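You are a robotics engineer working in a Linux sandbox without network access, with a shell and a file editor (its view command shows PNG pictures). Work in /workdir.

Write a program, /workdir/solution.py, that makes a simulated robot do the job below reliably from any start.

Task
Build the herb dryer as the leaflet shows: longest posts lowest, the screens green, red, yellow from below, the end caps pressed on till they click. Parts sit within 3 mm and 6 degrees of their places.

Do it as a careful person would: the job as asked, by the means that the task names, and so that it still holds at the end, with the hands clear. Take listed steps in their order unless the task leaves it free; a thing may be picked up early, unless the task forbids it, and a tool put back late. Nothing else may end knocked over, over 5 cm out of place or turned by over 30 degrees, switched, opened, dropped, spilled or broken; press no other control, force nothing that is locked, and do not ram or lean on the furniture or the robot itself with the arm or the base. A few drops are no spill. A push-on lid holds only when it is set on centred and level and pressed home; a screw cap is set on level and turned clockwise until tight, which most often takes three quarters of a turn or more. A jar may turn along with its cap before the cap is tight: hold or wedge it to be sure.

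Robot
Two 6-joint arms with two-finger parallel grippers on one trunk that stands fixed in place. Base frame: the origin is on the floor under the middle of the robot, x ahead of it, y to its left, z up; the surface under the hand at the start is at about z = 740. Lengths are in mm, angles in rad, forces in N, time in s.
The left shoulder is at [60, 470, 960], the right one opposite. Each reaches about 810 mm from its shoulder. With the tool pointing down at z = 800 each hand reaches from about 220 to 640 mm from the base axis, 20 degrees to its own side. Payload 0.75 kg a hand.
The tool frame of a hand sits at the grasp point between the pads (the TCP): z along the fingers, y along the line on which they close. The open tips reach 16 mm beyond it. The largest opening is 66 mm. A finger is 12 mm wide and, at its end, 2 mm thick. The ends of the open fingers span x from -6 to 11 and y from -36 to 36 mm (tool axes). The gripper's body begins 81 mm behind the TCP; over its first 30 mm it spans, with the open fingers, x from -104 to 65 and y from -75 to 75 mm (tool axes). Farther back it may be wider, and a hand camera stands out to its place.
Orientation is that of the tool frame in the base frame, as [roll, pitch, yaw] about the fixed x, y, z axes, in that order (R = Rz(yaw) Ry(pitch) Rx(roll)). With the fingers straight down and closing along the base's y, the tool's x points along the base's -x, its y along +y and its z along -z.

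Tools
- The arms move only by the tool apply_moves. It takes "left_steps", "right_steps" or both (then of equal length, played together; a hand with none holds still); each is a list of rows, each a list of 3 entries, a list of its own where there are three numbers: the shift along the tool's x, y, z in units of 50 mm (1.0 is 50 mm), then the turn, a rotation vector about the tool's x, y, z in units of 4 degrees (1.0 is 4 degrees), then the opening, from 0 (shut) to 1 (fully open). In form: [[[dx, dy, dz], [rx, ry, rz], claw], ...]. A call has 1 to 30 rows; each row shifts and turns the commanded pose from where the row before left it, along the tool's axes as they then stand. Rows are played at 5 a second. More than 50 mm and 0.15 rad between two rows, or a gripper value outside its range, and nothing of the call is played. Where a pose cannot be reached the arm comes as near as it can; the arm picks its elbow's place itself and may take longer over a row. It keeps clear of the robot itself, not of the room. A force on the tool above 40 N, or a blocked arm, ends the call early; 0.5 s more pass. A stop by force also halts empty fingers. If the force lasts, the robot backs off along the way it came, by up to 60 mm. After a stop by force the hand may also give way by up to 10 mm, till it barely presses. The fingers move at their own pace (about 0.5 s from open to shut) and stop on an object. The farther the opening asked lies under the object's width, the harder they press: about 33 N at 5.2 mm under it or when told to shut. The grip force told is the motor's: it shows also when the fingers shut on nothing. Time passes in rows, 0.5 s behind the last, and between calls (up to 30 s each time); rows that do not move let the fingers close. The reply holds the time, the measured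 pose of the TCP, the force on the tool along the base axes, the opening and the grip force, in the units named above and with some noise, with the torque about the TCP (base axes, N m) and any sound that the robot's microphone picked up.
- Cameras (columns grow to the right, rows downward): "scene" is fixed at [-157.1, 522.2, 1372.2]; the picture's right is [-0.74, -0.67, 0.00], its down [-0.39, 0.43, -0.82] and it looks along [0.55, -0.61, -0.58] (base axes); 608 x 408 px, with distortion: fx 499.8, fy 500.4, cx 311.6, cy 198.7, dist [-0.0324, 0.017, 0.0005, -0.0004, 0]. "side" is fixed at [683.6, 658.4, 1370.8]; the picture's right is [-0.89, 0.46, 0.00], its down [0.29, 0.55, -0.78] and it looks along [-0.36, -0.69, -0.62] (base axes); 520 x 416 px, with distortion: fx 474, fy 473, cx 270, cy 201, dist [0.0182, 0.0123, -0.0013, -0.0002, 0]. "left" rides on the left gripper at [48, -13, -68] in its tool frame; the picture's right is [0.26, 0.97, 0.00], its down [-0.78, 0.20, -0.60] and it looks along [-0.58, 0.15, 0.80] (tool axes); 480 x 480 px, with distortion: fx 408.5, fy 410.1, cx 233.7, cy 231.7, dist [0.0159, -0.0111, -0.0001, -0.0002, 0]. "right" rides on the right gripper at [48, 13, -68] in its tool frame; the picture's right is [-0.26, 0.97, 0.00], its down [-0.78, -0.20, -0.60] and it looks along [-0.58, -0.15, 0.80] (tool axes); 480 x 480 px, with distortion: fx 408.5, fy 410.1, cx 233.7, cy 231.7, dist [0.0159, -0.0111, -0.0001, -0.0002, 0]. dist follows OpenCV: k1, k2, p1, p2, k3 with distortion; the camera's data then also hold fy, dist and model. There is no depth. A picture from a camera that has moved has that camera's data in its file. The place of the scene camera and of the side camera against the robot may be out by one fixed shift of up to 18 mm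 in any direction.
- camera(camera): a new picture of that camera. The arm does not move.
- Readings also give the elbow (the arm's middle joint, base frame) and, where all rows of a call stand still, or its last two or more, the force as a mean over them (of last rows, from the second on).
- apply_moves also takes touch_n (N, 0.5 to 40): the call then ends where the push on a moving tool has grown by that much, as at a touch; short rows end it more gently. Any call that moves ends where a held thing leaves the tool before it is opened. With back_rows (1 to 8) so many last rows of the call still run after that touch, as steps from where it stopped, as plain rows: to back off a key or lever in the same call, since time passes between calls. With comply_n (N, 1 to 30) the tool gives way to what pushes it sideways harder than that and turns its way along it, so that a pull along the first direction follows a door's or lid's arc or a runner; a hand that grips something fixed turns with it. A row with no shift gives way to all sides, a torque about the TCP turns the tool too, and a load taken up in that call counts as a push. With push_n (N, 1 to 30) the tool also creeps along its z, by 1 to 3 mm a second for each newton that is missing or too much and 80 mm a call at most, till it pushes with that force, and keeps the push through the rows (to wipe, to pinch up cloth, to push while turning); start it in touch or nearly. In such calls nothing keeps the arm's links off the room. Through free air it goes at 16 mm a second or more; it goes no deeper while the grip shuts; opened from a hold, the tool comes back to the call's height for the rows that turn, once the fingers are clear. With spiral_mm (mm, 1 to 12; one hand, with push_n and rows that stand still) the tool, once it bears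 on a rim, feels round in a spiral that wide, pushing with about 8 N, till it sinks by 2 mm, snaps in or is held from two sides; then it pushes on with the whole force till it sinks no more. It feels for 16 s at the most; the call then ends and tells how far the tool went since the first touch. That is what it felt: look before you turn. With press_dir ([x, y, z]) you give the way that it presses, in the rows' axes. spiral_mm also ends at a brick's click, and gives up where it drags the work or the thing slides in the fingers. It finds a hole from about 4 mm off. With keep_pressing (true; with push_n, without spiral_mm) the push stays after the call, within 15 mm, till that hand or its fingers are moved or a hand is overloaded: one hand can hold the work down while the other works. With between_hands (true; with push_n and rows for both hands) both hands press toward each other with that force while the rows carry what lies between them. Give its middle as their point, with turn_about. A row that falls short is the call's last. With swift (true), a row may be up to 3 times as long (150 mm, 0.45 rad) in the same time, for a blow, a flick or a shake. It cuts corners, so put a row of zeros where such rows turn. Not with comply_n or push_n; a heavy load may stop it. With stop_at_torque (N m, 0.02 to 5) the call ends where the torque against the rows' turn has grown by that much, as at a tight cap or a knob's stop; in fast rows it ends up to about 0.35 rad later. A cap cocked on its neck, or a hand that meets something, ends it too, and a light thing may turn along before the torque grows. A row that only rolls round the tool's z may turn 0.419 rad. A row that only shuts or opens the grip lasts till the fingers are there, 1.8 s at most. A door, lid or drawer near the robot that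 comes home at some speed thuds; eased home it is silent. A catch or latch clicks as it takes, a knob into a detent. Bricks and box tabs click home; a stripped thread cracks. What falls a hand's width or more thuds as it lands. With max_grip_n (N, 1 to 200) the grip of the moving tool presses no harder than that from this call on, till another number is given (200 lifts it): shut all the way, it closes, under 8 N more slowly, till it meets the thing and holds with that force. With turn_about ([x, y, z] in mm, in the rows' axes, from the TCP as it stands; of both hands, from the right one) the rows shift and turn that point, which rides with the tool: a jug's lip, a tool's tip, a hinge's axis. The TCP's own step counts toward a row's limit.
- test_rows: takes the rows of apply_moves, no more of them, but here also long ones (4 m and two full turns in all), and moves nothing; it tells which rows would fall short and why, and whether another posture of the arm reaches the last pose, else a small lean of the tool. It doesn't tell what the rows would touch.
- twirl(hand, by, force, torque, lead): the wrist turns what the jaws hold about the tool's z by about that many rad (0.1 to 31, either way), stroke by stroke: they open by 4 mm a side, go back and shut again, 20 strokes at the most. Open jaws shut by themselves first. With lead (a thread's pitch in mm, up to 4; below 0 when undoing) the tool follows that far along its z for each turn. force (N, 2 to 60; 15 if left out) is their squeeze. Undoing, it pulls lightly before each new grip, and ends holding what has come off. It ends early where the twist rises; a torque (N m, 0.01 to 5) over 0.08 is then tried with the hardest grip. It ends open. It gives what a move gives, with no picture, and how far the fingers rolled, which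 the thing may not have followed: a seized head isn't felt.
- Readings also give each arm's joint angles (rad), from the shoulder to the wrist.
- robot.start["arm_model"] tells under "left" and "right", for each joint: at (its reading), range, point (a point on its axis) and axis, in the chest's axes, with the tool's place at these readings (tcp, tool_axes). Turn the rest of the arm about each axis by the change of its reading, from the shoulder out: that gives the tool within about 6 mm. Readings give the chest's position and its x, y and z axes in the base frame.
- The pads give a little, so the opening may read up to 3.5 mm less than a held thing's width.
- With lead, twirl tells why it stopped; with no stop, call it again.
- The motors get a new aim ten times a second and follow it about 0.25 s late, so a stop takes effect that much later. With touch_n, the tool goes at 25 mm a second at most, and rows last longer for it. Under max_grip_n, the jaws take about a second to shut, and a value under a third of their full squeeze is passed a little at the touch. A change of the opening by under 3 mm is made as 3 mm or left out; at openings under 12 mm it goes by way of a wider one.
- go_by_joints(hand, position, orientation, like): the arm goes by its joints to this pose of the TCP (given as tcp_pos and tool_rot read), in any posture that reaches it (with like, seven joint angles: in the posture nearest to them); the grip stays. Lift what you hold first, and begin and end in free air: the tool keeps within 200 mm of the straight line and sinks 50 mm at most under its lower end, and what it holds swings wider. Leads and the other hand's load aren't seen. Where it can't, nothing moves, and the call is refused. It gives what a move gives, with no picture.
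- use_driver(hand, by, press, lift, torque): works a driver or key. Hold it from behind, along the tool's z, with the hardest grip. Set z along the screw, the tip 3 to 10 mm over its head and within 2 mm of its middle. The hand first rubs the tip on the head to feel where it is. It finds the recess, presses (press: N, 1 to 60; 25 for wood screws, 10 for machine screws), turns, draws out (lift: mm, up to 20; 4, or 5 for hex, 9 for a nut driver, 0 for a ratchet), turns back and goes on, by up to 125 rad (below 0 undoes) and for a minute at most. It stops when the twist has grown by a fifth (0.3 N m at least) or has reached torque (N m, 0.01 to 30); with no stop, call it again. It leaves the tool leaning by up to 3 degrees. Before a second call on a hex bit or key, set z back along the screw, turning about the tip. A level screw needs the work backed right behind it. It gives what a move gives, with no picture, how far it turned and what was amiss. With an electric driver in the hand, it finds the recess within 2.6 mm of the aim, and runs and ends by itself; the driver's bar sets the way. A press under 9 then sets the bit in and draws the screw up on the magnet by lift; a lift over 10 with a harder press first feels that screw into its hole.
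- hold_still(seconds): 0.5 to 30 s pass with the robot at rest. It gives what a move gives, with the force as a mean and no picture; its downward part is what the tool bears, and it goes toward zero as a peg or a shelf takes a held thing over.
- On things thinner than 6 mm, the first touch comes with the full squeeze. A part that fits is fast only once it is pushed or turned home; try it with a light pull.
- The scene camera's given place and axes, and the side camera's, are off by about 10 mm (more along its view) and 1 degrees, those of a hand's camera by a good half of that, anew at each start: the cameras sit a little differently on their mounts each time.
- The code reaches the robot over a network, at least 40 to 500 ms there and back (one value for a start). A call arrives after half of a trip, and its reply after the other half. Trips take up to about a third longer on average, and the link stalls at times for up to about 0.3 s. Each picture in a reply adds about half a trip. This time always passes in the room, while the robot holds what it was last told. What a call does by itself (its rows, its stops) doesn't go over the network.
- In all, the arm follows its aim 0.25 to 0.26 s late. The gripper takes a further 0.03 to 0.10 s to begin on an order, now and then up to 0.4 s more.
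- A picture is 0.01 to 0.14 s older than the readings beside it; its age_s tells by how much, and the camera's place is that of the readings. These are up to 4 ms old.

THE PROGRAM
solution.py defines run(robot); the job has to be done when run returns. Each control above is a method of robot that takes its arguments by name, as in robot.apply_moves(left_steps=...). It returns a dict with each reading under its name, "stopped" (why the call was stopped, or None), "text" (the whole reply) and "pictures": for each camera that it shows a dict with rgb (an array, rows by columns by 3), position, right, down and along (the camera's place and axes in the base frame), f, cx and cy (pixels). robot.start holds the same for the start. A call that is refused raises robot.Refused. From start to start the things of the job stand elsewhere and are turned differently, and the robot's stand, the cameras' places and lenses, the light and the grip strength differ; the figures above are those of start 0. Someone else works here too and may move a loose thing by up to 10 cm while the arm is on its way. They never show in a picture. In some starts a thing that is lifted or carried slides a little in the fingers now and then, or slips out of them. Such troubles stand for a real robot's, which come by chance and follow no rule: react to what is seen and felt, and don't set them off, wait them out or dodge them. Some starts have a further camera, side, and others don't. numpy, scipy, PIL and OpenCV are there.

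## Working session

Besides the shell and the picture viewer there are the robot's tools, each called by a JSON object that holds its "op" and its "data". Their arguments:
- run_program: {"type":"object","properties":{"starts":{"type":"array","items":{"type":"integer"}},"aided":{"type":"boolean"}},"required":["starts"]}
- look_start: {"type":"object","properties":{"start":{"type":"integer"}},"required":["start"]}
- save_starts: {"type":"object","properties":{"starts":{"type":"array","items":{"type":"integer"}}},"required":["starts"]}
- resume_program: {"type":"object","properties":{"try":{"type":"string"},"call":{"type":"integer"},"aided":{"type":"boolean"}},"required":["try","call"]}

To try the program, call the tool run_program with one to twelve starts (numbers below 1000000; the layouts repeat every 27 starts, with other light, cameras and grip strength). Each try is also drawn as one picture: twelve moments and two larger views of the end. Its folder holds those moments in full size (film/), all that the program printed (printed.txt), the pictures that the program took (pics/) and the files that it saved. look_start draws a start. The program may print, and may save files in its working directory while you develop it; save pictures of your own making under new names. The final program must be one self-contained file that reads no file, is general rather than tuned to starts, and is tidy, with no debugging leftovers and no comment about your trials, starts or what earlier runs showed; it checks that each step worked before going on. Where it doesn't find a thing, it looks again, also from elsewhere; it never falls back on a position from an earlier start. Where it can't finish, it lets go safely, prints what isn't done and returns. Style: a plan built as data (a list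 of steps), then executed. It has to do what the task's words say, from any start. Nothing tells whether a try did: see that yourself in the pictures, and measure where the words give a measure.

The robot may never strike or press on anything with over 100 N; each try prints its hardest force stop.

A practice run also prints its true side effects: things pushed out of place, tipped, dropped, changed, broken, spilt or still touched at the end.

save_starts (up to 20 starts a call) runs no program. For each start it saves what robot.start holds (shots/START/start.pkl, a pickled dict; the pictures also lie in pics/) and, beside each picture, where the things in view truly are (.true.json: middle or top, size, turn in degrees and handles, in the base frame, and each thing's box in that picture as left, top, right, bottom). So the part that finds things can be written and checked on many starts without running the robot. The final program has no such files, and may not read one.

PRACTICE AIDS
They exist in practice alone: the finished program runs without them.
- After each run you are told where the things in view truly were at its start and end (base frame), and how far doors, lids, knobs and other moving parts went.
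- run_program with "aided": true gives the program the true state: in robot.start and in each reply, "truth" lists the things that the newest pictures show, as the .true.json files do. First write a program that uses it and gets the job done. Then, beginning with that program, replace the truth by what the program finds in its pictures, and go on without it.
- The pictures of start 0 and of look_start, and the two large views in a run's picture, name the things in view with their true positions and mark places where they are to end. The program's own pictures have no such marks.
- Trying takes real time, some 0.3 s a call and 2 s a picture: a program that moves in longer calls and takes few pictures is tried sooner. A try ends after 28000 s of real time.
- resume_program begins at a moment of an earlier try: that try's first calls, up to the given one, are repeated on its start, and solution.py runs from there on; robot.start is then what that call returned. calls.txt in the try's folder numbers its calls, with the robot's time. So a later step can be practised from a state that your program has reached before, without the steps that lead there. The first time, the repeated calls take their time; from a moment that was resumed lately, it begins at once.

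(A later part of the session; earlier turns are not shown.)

```bash
cd /workdir; ls runs | tail -30
```

```text
run 027 verified in pics: 12/12 with final_a. 110 stop = free air, elbow straight (q2=0.28). Plan: vantages q2>0.5 -> final_b, re-run 112-126. log.pkl files lost in restart
solution.py = final_b (elbow limit); run 029 = unaided 112-123
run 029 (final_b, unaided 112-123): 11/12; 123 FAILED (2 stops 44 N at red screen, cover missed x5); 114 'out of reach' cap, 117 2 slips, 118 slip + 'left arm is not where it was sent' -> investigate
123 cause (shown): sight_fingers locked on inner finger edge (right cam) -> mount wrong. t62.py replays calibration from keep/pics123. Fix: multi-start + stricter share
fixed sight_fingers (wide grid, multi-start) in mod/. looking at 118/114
024_start79
024_start84
025_start65
025_start85
026_start65
027_start100
027_start101
027_start102
027_start103
027_start104
027_start105
027_start106
027_start107
027_start108
027_start109
027_start110
027_start111
028_start110
029_start112
029_start113
029_start114
029_start115
029_start116
029_start117
029_start118
029_start119
029_start120
029_start121
029_start122
029_start123
```

```bash
cd /workdir && cmp solution.py exp/final_c.py && df -h /workdir | tail -1
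```

```text
/dev/vda        252G  4.4G   77G   6% /
```

{"op": "run_program", "data": {"starts": [123,124,125,126,127,128,129,130,131,132,133,134], "aided": false}}

```text
start 123: the program ran to its end; ended at 1591 s after 874 calls; force stops 0; side effects: none; picture: runs/031_start123/film.png
truly, at the start (base frame, mm): long post middle [540.0, 88.0, 794.0], turned -90.0 degrees; long post middle [460.0, -220.0, 794.0], turned -90.0 degrees; long post middle [380.0, 140.0, 794.0], turned -90.0 degrees; long post middle [460.0, -168.0, 794.0], turned -90.0 degrees; green drying screen middle [360.0, 265.0, 769.0], turned -90.0 degrees; medium post middle [495.0, -220.0, 787.0], turned -13.0 degrees; medium post middle [267.0, 45.0, 787.0], turned -41.0 degrees; medium post middle [328.0, -162.0, 787.0], turned -77.0 degrees; medium post middle [645.0, 204.0, 750.0], turned -97.0 degrees; red drying screen middle [510.0, -345.0, 769.0], turned -90.0 degrees; short post middle [397.0, -155.0, 784.0], turned 177.0 degrees; short post middle [493.0, 107.0, 784.0], turned 5.0 degrees; short post middle [628.0, -287.0, 772.0], turned -82.0 degrees; short post middle [272.0, 244.0, 784.0], turned -82.0 degrees; yellow drying screen middle [510.0, 265.0, 769.0], turned -90.0 degrees; muslin cover middle [360.0, -345.0, 773.0], turned -90.0 degrees
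truly, at the end (base frame, mm): long post middle [506.0, 30.0, 814.0], turned -104.0 degrees; long post middle [506.0, -110.0, 814.0], turned -84.0 degrees; long post middle [415.0, 30.0, 814.0], turned -89.0 degrees; long post middle [414.0, -110.0, 814.0], turned -83.0 degrees; green drying screen middle [461.0, -40.0, 837.0], turned -90.0 degrees; medium post middle [507.0, -110.0, 881.0], turned -5.0 degrees; medium post middle [507.0, 30.0, 881.0], turned 35.0 degrees; medium post middle [415.0, 29.0, 881.0], turned -77.0 degrees; medium post middle [415.0, -110.0, 881.0], turned -139.0 degrees; red drying screen middle [461.0, -41.0, 897.0], turned -90.0 degrees; short post middle [507.0, -111.0, 938.0], turned 130.0 degrees; short post middle [507.0, 29.0, 938.0], turned 0.0 degrees; short post middle [415.0, -111.0, 938.0], turned -95.0 degrees; short post middle [415.0, 29.0, 938.0], turned 16.0 degrees; yellow drying screen middle [462.0, -41.0, 943.0], turned -90.0 degrees; muslin cover middle [462.0, -41.0, 965.0], turned -90.0 degrees
The dryer is built and all four caps have clicked.

start 124: the program ran to its end; ended at 1403 s after 832 calls; force stops 0; side effects: none; picture: runs/031_start124/film.png
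truly, at the start (base frame, mm): long post middle [540.0, -12.0, 794.0], turned -90.0 degrees; long post middle [460.0, -320.0, 794.0], turned -90.0 degrees; long post middle [380.0, 40.0, 794.0], turned -90.0 degrees; long post middle [460.0, -268.0, 794.0], turned -90.0 degrees; green drying screen middle [360.0, 165.0, 769.0], turned -90.0 degrees; medium post middle [333.0, -270.0, 787.0], turned 89.0 degrees; medium post middle [341.0, 32.0, 787.0], turned 58.0 degrees; medium post middle [513.0, -327.0, 787.0], turned -170.0 degrees; medium post middle [504.0, 50.0, 787.0], turned 44.0 degrees; red drying screen middle [510.0, -445.0, 769.0], turned -90.0 degrees; short post middle [656.0, -348.0, 750.0], turned -93.0 degrees; short post middle [593.0, 62.0, 784.0], turned 21.0 degrees; short post middle [499.0, -284.0, 784.0], turned -178.0 degrees; short post middle [602.0, 144.0, 784.0], turned -16.0 degrees; yellow drying screen middle [510.0, 165.0, 769.0], turned -90.0 degrees; muslin cover middle [360.0, -445.0, 773.0], turned -90.0 degrees
truly, at the end (base frame, mm): long post middle [506.0, -70.0, 814.0], turned -86.0 degrees; long post middle [414.0, -209.0, 814.0], turned -67.0 degrees; long post middle [415.0, -70.0, 814.0], turned -74.0 degrees; long post middle [507.0, -210.0, 814.0], turned -14.0 degrees; green drying screen middle [460.0, -140.0, 837.0], turned -90.0 degrees; medium post middle [415.0, -209.0, 881.0], turned 84.0 degrees; medium post middle [507.0, -69.0, 881.0], turned 32.0 degrees; medium post middle [507.0, -209.0, 881.0], turned 147.0 degrees; medium post middle [415.0, -70.0, 881.0], turned 45.0 degrees; red drying screen middle [461.0, -139.0, 897.0], turned -90.0 degrees; short post middle [415.0, -209.0, 938.0],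 turned 159.0 degrees; short post middle [507.0, -69.0, 938.0], turned 5.0 degrees; short post middle [507.0, -209.0, 938.0], turned 174.0 degrees; short post middle [415.0, -70.0, 938.0], turned -73.0 degrees; yellow drying screen middle [462.0, -139.0, 943.0], turned -90.0 degrees; muslin cover middle [461.0, -139.0, 965.0], turned -90.0 degrees
The dryer is built and all four caps have clicked.

start 125: the program ran to its end; ended at 1604 s after 868 calls; force stops 0; side effects: none; picture: runs/031_start125/film.png
truly, at the start (base frame, mm): long post middle [590.0, 88.0, 794.0], turned -90.0 degrees; long post middle [510.0, -220.0, 794.0], turned -90.0 degrees; long post middle [430.0, 140.0, 794.0], turned -90.0 degrees; long post middle [510.0, -168.0, 794.0], turned -90.0 degrees; green drying screen middle [410.0, 265.0, 769.0], turned -90.0 degrees; medium post middle [698.0, -299.0, 750.0], turned -87.0 degrees; medium post middle [371.0, 80.0, 787.0], turned -59.0 degrees; medium post middle [332.0, -138.0, 787.0], turned 176.0 degrees; medium post middle [632.0, 135.0, 787.0], turned -92.0 degrees; red drying screen middle [560.0, -345.0, 769.0], turned -90.0 degrees; short post middle [644.0, -274.0, 784.0], turned -15.0 degrees; short post middle [535.0, 159.0, 784.0], turned 164.0 degrees; short post middle [622.0, -227.0, 784.0], turned 110.0 degrees; short post middle [340.0, 137.0, 784.0], turned -29.0 degrees; yellow drying screen middle [560.0, 265.0, 769.0], turned -90.0 degrees; muslin cover middle [410.0, -345.0, 773.0], turned -90.0 degrees
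truly, at the end (base frame, mm): long post middle [556.0, 30.0, 814.0], turned -97.0 degrees; long post middle [556.0, -110.0, 814.0], turned -89.0 degrees; long post middle [464.0, 29.0, 814.0], turned -101.0 degrees; long post middle [464.0, -110.0, 814.0], turned -78.0 degrees; green drying screen middle [511.0, -40.0, 837.0], turned -90.0 degrees; medium post middle [464.0, -111.0, 881.0], turned -64.0 degrees; medium post middle [556.0, -111.0, 881.0], turned -91.0 degrees; medium post middle [464.0, 29.0, 881.0], turned -172.0 degrees; medium post middle [556.0, 30.0, 881.0], turned -90.0 degrees; red drying screen middle [510.0, -41.0, 897.0], turned -90.0 degrees; short post middle [555.0, 29.0, 938.0], turned 36.0 degrees; short post middle [464.0, 29.0, 938.0], turned -155.0 degrees; short post middle [464.0, -111.0, 938.0], turned 127.0 degrees; short post middle [556.0, -111.0, 938.0], turned -46.0 degrees; yellow drying screen middle [510.0, -41.0, 943.0], turned -90.0 degrees; muslin cover middle [510.0, -41.0, 965.0], turned -90.0 degrees
The dryer is built and all four caps have clicked.

start 126: the program ran to its end; ended at 1399 s after 784 calls; force stops 0; side effects: none; picture: runs/031_start126/film.png
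truly, at the start (base frame, mm): long post middle [540.0, 38.0, 794.0], turned -90.0 degrees; long post middle [460.0, -270.0, 794.0], turned -90.0 degrees; long post middle [380.0, 90.0, 794.0], turned -90.0 degrees; long post middle [460.0, -218.0, 794.0], turned -90.0 degrees; green drying screen middle [360.0, 215.0, 769.0], turned -90.0 degrees; medium post middle [625.0, -341.0, 775.0], turned -163.0 degrees; medium post middle [499.0, 50.0, 787.0], turned -15.0 degrees; medium post middle [407.0, -245.0, 787.0], turned -48.0 degrees; medium post middle [303.0, 28.0, 787.0], turned -66.0 degrees; red drying screen middle [510.0, -395.0, 769.0], turned -90.0 degrees; short post middle [335.0, -237.0, 784.0], turned -103.0 degrees; short post middle [432.0, 31.0, 784.0], turned -162.0 degrees; short post middle [495.0, -249.0, 784.0], turned -112.0 degrees; short post middle [619.0, 181.0, 772.0], turned 31.0 degrees; yellow drying screen middle [510.0, 215.0, 769.0], turned -90.0 degrees; muslin cover middle [360.0, -395.0, 773.0], turned -90.0 degrees
truly, at the end (base frame, mm): long post middle [414.0, -20.0, 814.0], turned -107.0 degrees; long post middle [414.0, -160.0, 814.0], turned -68.0 degrees; long post middle [506.0, -20.0, 814.0], turned -109.0 degrees; long post middle [507.0, -160.0, 814.0], turned -8.0 degrees; green drying screen middle [460.0, -90.0, 837.0], turned -90.0 degrees; medium post middle [506.0, -160.0, 881.0], turned -170.0 degrees; medium post middle [414.0, -20.0, 881.0], turned -23.0 degrees; medium post middle [415.0, -160.0, 881.0], turned -40.0 degrees; medium post middle [506.0, -20.0, 881.0], turned -84.0 degrees; red drying screen middle [461.0, -91.0, 897.0], turned -90.0 degrees; short post middle [414.0, -160.0,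 938.0], turned -31.0 degrees; short post middle [507.0, -20.0, 938.0], turned -103.0 degrees; short post middle [506.0, -160.0, 938.0], turned -136.0 degrees; short post middle [415.0, -20.0, 938.0], turned 2.0 degrees; yellow drying screen middle [460.0, -90.0, 943.0], turned -90.0 degrees; muslin cover middle [460.0, -90.0, 965.0], turned -90.0 degrees
The dryer is built and all four caps have clicked.

start 127: the program ran to its end; ended at 1568 s after 834 calls; force stops 0; side effects: none; picture: runs/031_start127/film.png
truly, at the start (base frame, mm): long post middle [540.0, 38.0, 794.0], turned -90.0 degrees; long post middle [460.0, -270.0, 794.0], turned -90.0 degrees; long post middle [380.0, 90.0, 794.0], turned -90.0 degrees; long post middle [460.0, -218.0, 794.0], turned -90.0 degrees; green drying screen middle [360.0, 215.0, 769.0], turned -90.0 degrees; medium post middle [636.0, -235.0, 775.0], turned -21.0 degrees; medium post middle [594.0, 158.0, 787.0], turned -144.0 degrees; medium post middle [367.0, -243.0, 787.0], turned 90.0 degrees; medium post middle [326.0, 24.0, 787.0], turned 80.0 degrees; red drying screen middle [510.0, -395.0, 769.0], turned -90.0 degrees; short post middle [644.0, -341.0, 750.0], turned -86.0 degrees; short post middle [600.0, 81.0, 784.0], turned -54.0 degrees; short post middle [295.0, -211.0, 784.0], turned -37.0 degrees; short post middle [274.0, 41.0, 784.0], turned -91.0 degrees; yellow drying screen middle [510.0, 215.0, 769.0], turned -90.0 degrees; muslin cover middle [360.0, -395.0, 773.0], turned -90.0 degrees
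truly, at the end (base frame, mm): long post middle [506.0, -20.0, 814.0], turned -94.0 degrees; long post middle [414.0, -160.0, 814.0], turned -76.0 degrees; long post middle [414.0, -20.0, 814.0], turned -92.0 degrees; long post middle [506.0, -160.0, 814.0], turned -126.0 degrees; green drying screen middle [460.0, -90.0, 837.0], turned -90.0 degrees; medium post middle [414.0, -20.0, 881.0], turned -15.0 degrees; medium post middle [506.0, -20.0, 881.0], turned 168.0 degrees; medium post middle [414.0, -160.0, 881.0], turned 96.0 degrees; medium post middle [506.0, -160.0, 881.0], turned 37.0 degrees; red drying screen middle [459.0, -90.0, 897.0], turned -90.0 degrees; short post middle [413.0, -160.0, 938.0], turned -120.0 degrees; short post middle [505.0, -20.0, 938.0], turned -66.0 degrees; short post middle [413.0, -20.0, 938.0], turned -34.0 degrees; short post middle [506.0, -160.0, 938.0], turned 179.0 degrees; yellow drying screen middle [459.0, -90.0, 943.0], turned -90.0 degrees; muslin cover middle [459.0, -90.0, 965.0], turned -90.0 degrees
The dryer is built and all four caps have clicked.

start 128: the program ran to its end; ended at 1716 s after 938 calls; force stops 0; side effects: none; picture: runs/031_start128/film.png
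truly, at the start (base frame, mm): long post middle [540.0, -12.0, 794.0], turned -90.0 degrees; long post middle [460.0, -320.0, 794.0], turned -90.0 degrees; long post middle [380.0, 40.0, 794.0], turned -90.0 degrees; long post middle [460.0, -268.0, 794.0], turned -90.0 degrees; green drying screen middle [360.0, 165.0, 769.0], turned -90.0 degrees; medium post middle [582.0, -315.0, 787.0], turned 173.0 degrees; medium post middle [370.0, -52.0, 787.0], turned 90.0 degrees; medium post middle [534.0, -256.0, 787.0], turned -82.0 degrees; medium post middle [493.0, -16.0, 787.0], turned -112.0 degrees; red drying screen middle [510.0, -445.0, 769.0], turned -90.0 degrees; short post middle [638.0, -269.0, 755.0], turned -93.0 degrees; short post middle [643.0, 46.0, 750.0], turned 92.0 degrees; short post middle [318.0, -273.0, 784.0], turned -139.0 degrees; short post middle [438.0, -22.0, 784.0], turned 74.0 degrees; yellow drying screen middle [510.0, 165.0, 769.0], turned -90.0 degrees; muslin cover middle [360.0, -445.0, 773.0], turned -90.0 degrees
truly, at the end (base frame, mm): long post middle [506.0, -70.0, 814.0], turned -63.0 degrees; long post middle [414.0, -210.0, 814.0], turned -78.0 degrees; long post middle [414.0, -70.0, 814.0], turned -106.0 degrees; long post middle [506.0, -210.0, 814.0], turned -126.0 degrees; green drying screen middle [461.0, -140.0, 837.0], turned -90.0 degrees; medium post middle [506.0, -70.0, 881.0], turned -156.0 degrees; medium post middle [506.0, -210.0, 881.0], turned 129.0 degrees; medium post middle [414.0, -210.0, 881.0], turned 3.0 degrees; medium post middle [414.0, -70.0, 881.0], turned -89.0 degrees; red drying screen middle [460.0, -141.0, 897.0], turned -90.0 degrees; short post middle [414.0, -70.0, 938.0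], turned -127.0 degrees; short post middle [644.0, 5.0, 750.0], turned 92.0 degrees; short post middle [506.0, -211.0, 938.0], turned -166.0 degrees; short post middle [506.0, -71.0, 938.0], turned 118.0 degrees; yellow drying screen middle [360.0, 165.0, 769.0], turned -90.0 degrees; muslin cover middle [360.0, -445.0, 773.0], turned -90.0 degrees
fit short post: the fingers missed the short post
fit short post: no hand can bring the short post to its place
fit short post: no hand can bring the short post to its place
fit short post: no hand can bring the short post to its place
fit short post: no hand can bring the short post to its place
Not done: fit short post, fit yellow screen, fit muslin cover, fit end cap, press end cap, fit end cap, press end cap, fit end cap, press end cap, fit end cap, press end cap, inspect

start 129: the program ran to its end; ended at 1632 s after 903 calls; force stops 0; side effects: none; picture: runs/031_start129/film.png
truly, at the start (base frame, mm): long post middle [540.0, 38.0, 794.0], turned -90.0 degrees; long post middle [460.0, -270.0, 794.0], turned -90.0 degrees; long post middle [380.0, 90.0, 794.0], turned -90.0 degrees; long post middle [460.0, -218.0, 794.0], turned -90.0 degrees; green drying screen middle [360.0, 215.0, 769.0], turned -90.0 degrees; medium post middle [339.0, -281.0, 787.0], turned -163.0 degrees; medium post middle [581.0, 79.0, 787.0], turned -4.0 degrees; medium post middle [596.0, -349.0, 787.0], turned 55.0 degrees; medium post middle [649.0, 213.0, 750.0], turned 91.0 degrees; red drying screen middle [510.0, -395.0, 769.0], turned -90.0 degrees; short post middle [594.0, -245.0, 784.0], turned -2.0 degrees; short post middle [444.0, 101.0, 784.0], turned 71.0 degrees; short post middle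 [641.0, -316.0, 750.0], turned -94.0 degrees; short post middle [306.0, 104.0, 784.0], turned -144.0 degrees; yellow drying screen middle [510.0, 215.0, 769.0], turned -90.0 degrees; muslin cover middle [360.0, -395.0, 773.0], turned -90.0 degrees
truly, at the end (base frame, mm): long post middle [506.0, -20.0, 814.0], turned -94.0 degrees; long post middle [414.0, -160.0, 814.0], turned -76.0 degrees; long post middle [414.0, -20.0, 814.0], turned -93.0 degrees; long post middle [506.0, -160.0, 814.0], turned -125.0 degrees; green drying screen middle [460.0, -91.0, 837.0], turned -90.0 degrees; medium post middle [506.0, -161.0, 881.0], turned -170.0 degrees; medium post middle [414.0, -21.0, 881.0], turned -21.0 degrees; medium post middle [506.0, -21.0, 881.0], turned 97.0 degrees; medium post middle [414.0, -160.0, 881.0], turned 85.0 degrees; red drying screen middle [461.0, -91.0, 897.0], turned -90.0 degrees; short post middle [506.0, -161.0, 938.0], turned -18.0 degrees; short post middle [414.0, -20.0, 938.0], turned 93.0 degrees; short post middle [414.0, -160.0, 938.0], turned 143.0 degrees; short post middle [506.0, -21.0, 938.0], turned -174.0 degrees; yellow drying screen middle [460.0, -90.0, 943.0], turned -90.0 degrees; muslin cover middle [460.0, -90.0, 965.0], turned -90.0 degrees
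The dryer is built and all four caps have clicked.

start 130: the program ran to its end; ended at 1706 s after 856 calls; force stops 0; side effects: none; picture: runs/031_start130/film.png
truly, at the start (base frame, mm): long post middle [540.0, 38.0, 794.0], turned -90.0 degrees; long post middle [460.0, -270.0, 794.0], turned -90.0 degrees; long post middle [380.0, 90.0, 794.0], turned -90.0 degrees; long post middle [460.0, -218.0, 794.0], turned -90.0 degrees; green drying screen middle [360.0, 215.0, 769.0], turned -90.0 degrees; medium post middle [505.0, -215.0, 787.0], turned -97.0 degrees; medium post middle [599.0, 173.0, 787.0], turned -2.0 degrees; medium post middle [283.0, -238.0, 787.0], turned -99.0 degrees; medium post middle [644.0, 68.0, 750.0], turned -93.0 degrees; red drying screen middle [510.0, -395.0, 769.0], turned -90.0 degrees; short post middle [553.0, -288.0, 784.0], turned -33.0 degrees; short post middle [517.0, 105.0, 784.0], turned 175.0 degrees; short post middle [416.0, -237.0, 784.0], turned 12.0 degrees; short post middle [273.0, -11.0, 784.0], turned 70.0 degrees; yellow drying screen middle [510.0, 215.0, 769.0], turned -90.0 degrees; muslin cover middle [360.0, -395.0, 773.0], turned -90.0 degrees
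truly, at the end (base frame, mm): long post middle [506.0, -20.0, 814.0], turned -101.0 degrees; long post middle [506.0, -160.0, 814.0], turned -99.0 degrees; long post middle [414.0, -20.0, 814.0], turned -94.0 degrees; long post middle [414.0, -160.0, 814.0], turned -83.0 degrees; green drying screen middle [460.0, -90.0, 837.0], turned -90.0 degrees; medium post middle [506.0, -160.0, 881.0], turned -88.0 degrees; medium post middle [505.0, -20.0, 881.0], turned -36.0 degrees; medium post middle [413.0, -20.0, 881.0], turned -93.0 degrees; medium post middle [413.0, -160.0, 881.0], turned 177.0 degrees; red drying screen middle [459.0, -90.0, 897.0], turned -90.0 degrees; short post middle [505.0, -160.0, 938.0], turned -35.0 degrees; short post middle [413.0, -20.0, 938.0], turned -158.0 degrees; short post middle [413.0, -160.0, 938.0], turned 31.0 degrees; short post middle [505.0, -20.0, 938.0], turned -18.0 degrees; yellow drying screen middle [459.0, -90.0, 943.0], turned -90.0 degrees; muslin cover middle [459.0, -90.0, 965.0], turned -90.0 degrees
The dryer is built and all four caps have clicked.

start 131: the program ran to its end; ended at 1425 s after 811 calls; force stops 0; side effects: none; picture: runs/031_start131/film.png
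truly, at the start (base frame, mm): long post middle [590.0, -12.0, 794.0], turned -90.0 degrees; long post middle [510.0, -320.0, 794.0], turned -90.0 degrees; long post middle [430.0, 40.0, 794.0], turned -90.0 degrees; long post middle [510.0, -268.0, 794.0], turned -90.0 degrees; green drying screen middle [410.0, 165.0, 769.0], turned -90.0 degrees; medium post middle [652.0, -465.0, 787.0], turned -55.0 degrees; medium post middle [644.0, 6.0, 787.0], turned 109.0 degrees; medium post middle [357.0, -328.0, 787.0], turned 102.0 degrees; medium post middle [651.0, 137.0, 787.0], turned 58.0 degrees; red drying screen middle [560.0, -445.0, 769.0], turned -90.0 degrees; short post middle [343.0, -225.0, 784.0], turned -62.0 degrees; short post middle [325.0, 182.0, 784.0], turned -7.0 degrees; short post middle [648.0, -286.0, 784.0], turned 141.0 degrees; short post middle [669.0, -37.0, 772.0], turned 38.0 degrees; yellow drying screen middle [560.0, 165.0, 769.0], turned -90.0 degrees; muslin cover middle [410.0, -445.0, 773.0], turned -90.0 degrees
truly, at the end (base frame, mm): long post middle [556.0, -70.0, 814.0], turned -87.0 degrees; long post middle [464.0, -210.0, 814.0], turned -75.0 degrees; long post middle [464.0, -70.0, 814.0], turned -99.0 degrees; long post middle [556.0, -210.0, 814.0], turned -126.0 degrees; green drying screen middle [510.0, -140.0, 837.0], turned -90.0 degrees; medium post middle [556.0, -210.0, 881.0], turned -24.0 degrees; medium post middle [556.0, -70.0, 881.0], turned 101.0 degrees; medium post middle [463.0, -210.0, 881.0], turned 110.0 degrees; medium post middle [464.0, -70.0, 881.0], turned 41.0 degrees; red drying screen middle [510.0, -140.0, 897.0], turned -90.0 degrees; short post middle [463.0, -210.0, 938.0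], turned -74.0 degrees; short post middle [556.0, -71.0, 938.0], turned -39.0 degrees; short post middle [556.0, -210.0, 938.0], turned 150.0 degrees; short post middle [464.0, -70.0, 938.0], turned 21.0 degrees; yellow drying screen middle [510.0, -140.0, 943.0], turned -90.0 degrees; muslin cover middle [510.0, -141.0, 965.0], turned -90.0 degrees
The dryer is built and all four caps have clicked.

start 132: the program ran to its end; ended at 1452 s after 882 calls; force stops 0; side effects: none; picture: runs/031_start132/film.png
truly, at the start (base frame, mm): long post middle [540.0, -12.0, 794.0], turned -90.0 degrees; long post middle [460.0, -320.0, 794.0], turned -90.0 degrees; long post middle [380.0, 40.0, 794.0], turned -90.0 degrees; long post middle [460.0, -268.0, 794.0], turned -90.0 degrees; green drying screen middle [360.0, 165.0, 769.0], turned -90.0 degrees; medium post middle [597.0, -333.0, 787.0], turned -94.0 degrees; medium post middle [305.0, -28.0, 787.0], turned 174.0 degrees; medium post middle [417.0, -308.0, 787.0], turned 154.0 degrees; medium post middle [641.0, 85.0, 750.0], turned 88.0 degrees; red drying screen middle [510.0, -445.0, 769.0], turned -90.0 degrees; short post middle [306.0, -314.0, 784.0], turned 132.0 degrees; short post middle [326.0, 17.0, 784.0], turned 52.0 degrees; short post middle [358.0, -296.0, 784.0], turned -106.0 degrees; short post middle [274.0, 176.0, 784.0], turned 6.0 degrees; yellow drying screen middle [510.0, 165.0, 769.0], turned -90.0 degrees; muslin cover middle [360.0, -445.0, 773.0], turned -90.0 degrees
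truly, at the end (base frame, mm): long post middle [507.0, -70.0, 814.0], turned -86.0 degrees; long post middle [415.0, -210.0, 814.0], turned -70.0 degrees; long post middle [414.0, -70.0, 814.0], turned -96.0 degrees; long post middle [507.0, -210.0, 814.0], turned -137.0 degrees; green drying screen middle [461.0, -140.0, 837.0], turned -90.0 degrees; medium post middle [506.0, -70.0, 881.0], turned -64.0 degrees; medium post middle [507.0, -210.0, 881.0], turned 145.0 degrees; medium post middle [415.0, -70.0, 881.0], turned -172.0 degrees; medium post middle [415.0, -210.0, 881.0], turned 150.0 degrees; red drying screen middle [461.0, -140.0, 897.0], turned -90.0 degrees; short post middle [415.0, -211.0, 938.0], turned 133.0 degrees; short post middle [507.0, -70.0, 938.0], turned 34.0 degrees; short post middle [507.0, -210.0, 938.0], turned -94.0 degrees; short post middle [415.0, -70.0, 938.0], turned 125.0 degrees; yellow drying screen middle [461.0, -141.0, 943.0], turned -90.0 degrees; muslin cover middle [461.0, -141.0, 965.0], turned -90.0 degrees
fit end cap: the end cap is not where it was seen
The dryer is built and all four caps have clicked.

start 133: the program ran to its end; ended at 1629 s after 919 calls; force stops 0; side effects: none; picture: runs/031_start133/film.png
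truly, at the start (base frame, mm): long post middle [540.0, 138.0, 794.0], turned -90.0 degrees; long post middle [460.0, -170.0, 794.0], turned -90.0 degrees; long post middle [380.0, 190.0, 794.0], turned -90.0 degrees; long post middle [460.0, -118.0, 794.0], turned -90.0 degrees; green drying screen middle [360.0, 315.0, 769.0], turned -90.0 degrees; medium post middle [621.0, -257.0, 775.0], turned 113.0 degrees; medium post middle [418.0, 136.0, 787.0], turned 127.0 degrees; medium post middle [589.0, -87.0, 787.0], turned 160.0 degrees; medium post middle [596.0, 138.0, 787.0], turned 36.0 degrees; red drying screen middle [510.0, -295.0, 769.0], turned -90.0 degrees; short post middle [365.0, -126.0, 784.0], turned -90.0 degrees; short post middle [597.0, 297.0, 784.0], turned 176.0 degrees; short post middle [320.0, -175.0, 784.0], turned 43.0 degrees; short post middle [649.0, 211.0, 750.0], turned 94.0 degrees; yellow drying screen middle [510.0, 315.0, 769.0], turned -90.0 degrees; muslin cover middle [360.0, -295.0, 773.0], turned -90.0 degrees
truly, at the end (base frame, mm): long post middle [506.0, 80.0, 814.0], turned -98.0 degrees; long post middle [506.0, -60.0, 814.0], turned -89.0 degrees; long post middle [414.0, 80.0, 814.0], turned -103.0 degrees; long post middle [414.0, -60.0, 814.0], turned -78.0 degrees; green drying screen middle [461.0, 10.0, 837.0], turned -90.0 degrees; medium post middle [415.0, -60.0, 881.0], turned 101.0 degrees; medium post middle [414.0, 79.0, 881.0], turned 130.0 degrees; medium post middle [506.0, -61.0, 881.0], turned 141.0 degrees; medium post middle [507.0, 80.0, 881.0], turned 37.0 degrees; red drying screen middle [461.0, 9.0, 897.0], turned -90.0 degrees; short post middle [507.0, -61.0, 938.0], turned -34.0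 degrees; short post middle [506.0, 79.0, 938.0], turned 133.0 degrees; short post middle [414.0, 79.0, 938.0], turned -179.0 degrees; short post middle [415.0, -61.0, 938.0], turned -65.0 degrees; yellow drying screen middle [460.0, 9.0, 943.0], turned -90.0 degrees; muslin cover middle [460.0, 9.0, 965.0], turned -89.0 degrees
fit end cap: the end cap is not where it was seen
The dryer is built and all four caps have clicked.

start 134: the program ran to its end; ended at 1940 s after 1128 calls; force stops 0; side effects: none; picture: runs/031_start134/film.png
truly, at the start (base frame, mm): long post middle [540.0, 38.0, 794.0], turned -90.0 degrees; long post middle [460.0, -270.0, 794.0], turned -90.0 degrees; long post middle [380.0, 90.0, 794.0], turned -90.0 degrees; long post middle [460.0, -218.0, 794.0], turned -90.0 degrees; green drying screen middle [360.0, 215.0, 769.0], turned -90.0 degrees; medium post middle [350.0, -198.0, 787.0], turned 58.0 degrees; medium post middle [291.0, 15.0, 787.0], turned 70.0 degrees; medium post middle [588.0, -243.0, 787.0], turned 85.0 degrees; medium post middle [600.0, 226.0, 787.0], turned -57.0 degrees; red drying screen middle [510.0, -395.0, 769.0], turned -90.0 degrees; short post middle [618.0, -294.0, 772.0], turned -50.0 degrees; short post middle [597.0, 82.0, 784.0], turned 162.0 degrees; short post middle [650.0, -187.0, 750.0], turned 94.0 degrees; short post middle [468.0, 73.0, 784.0], turned -4.0 degrees; yellow drying screen middle [510.0, 215.0, 769.0], turned -90.0 degrees; muslin cover middle [360.0, -395.0, 773.0], turned -90.0 degrees
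truly, at the end (base frame, mm): long post middle [506.0, -20.0, 814.0], turned -94.0 degrees; long post middle [415.0, -160.0, 814.0], turned -78.0 degrees; long post middle [414.0, -20.0, 814.0], turned -94.0 degrees; long post middle [507.0, -160.0, 814.0], turned -127.0 degrees; green drying screen middle [460.0, -90.0, 837.0], turned -90.0 degrees; medium post middle [414.0, -159.0, 881.0], turned 61.0 degrees; medium post middle [506.0, -160.0, 881.0], turned 41.0 degrees; medium post middle [415.0, -19.0, 881.0], turned 108.0 degrees; medium post middle [507.0, -19.0, 881.0], turned -93.0 degrees; red drying screen middle [461.0, -89.0, 897.0], turned -90.0 degrees; short post middle [506.0, -160.0, 938.0], turned -19.0 degrees; short post middle [507.0, -20.0, 938.0], turned 153.0 degrees; short post middle [414.0, -159.0, 938.0], turned 158.0 degrees; short post middle [414.0, -19.0, 938.0], turned -23.0 degrees; yellow drying screen middle [460.0, -90.0, 943.0], turned -90.0 degrees; muslin cover middle [460.0, -90.0, 965.0], turned -90.0 degrees
fit red screen: the right arm was stopped: stopped in row 5 (right hand): the held thing left the tool; the commanded pose is now the measured one
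fit short post: the short post is not where it was seen
fit yellow screen: the left arm was stopped: stopped in row 1 (left hand): the held thing left the tool; the commanded pose is now the measured one
fit yellow screen: the left arm was stopped: stopped in row 5 (left hand): the held thing left the tool; the commanded pose is now the measured one
The dryer is built and all four caps have clicked.
```

```bash
cd /workdir && mkdir -p keep && cp -r runs/031_start128/pics keep/pics128 && ls runs/031_start128 && python - <<'E'
import cv2,numpy as np
tiles=[]
for s in range(123,135):
    im=cv2.imread(f'runs/031_start{s}/film.png')
    t=im[400:600,960:1280][30:170,70:250]
    t=cv2.resize(t,None,fx=2.2,fy=2.2,interpolation=cv2.INTER_CUBIC)
    cv2.putText(t,str(s),(5,22),0,0.7,(0,255,255),2)
    tiles.append(t)
m=np.vstack([np.hstack(tiles[i:i+4]) for i in range(0,12,4)])
cv2.imwrite('v/caps031.png',m); print(m.shape)
E
```

```text
calls.txt
film
film.png
pics
printed.txt
solution.py
(924, 1584, 3)
```

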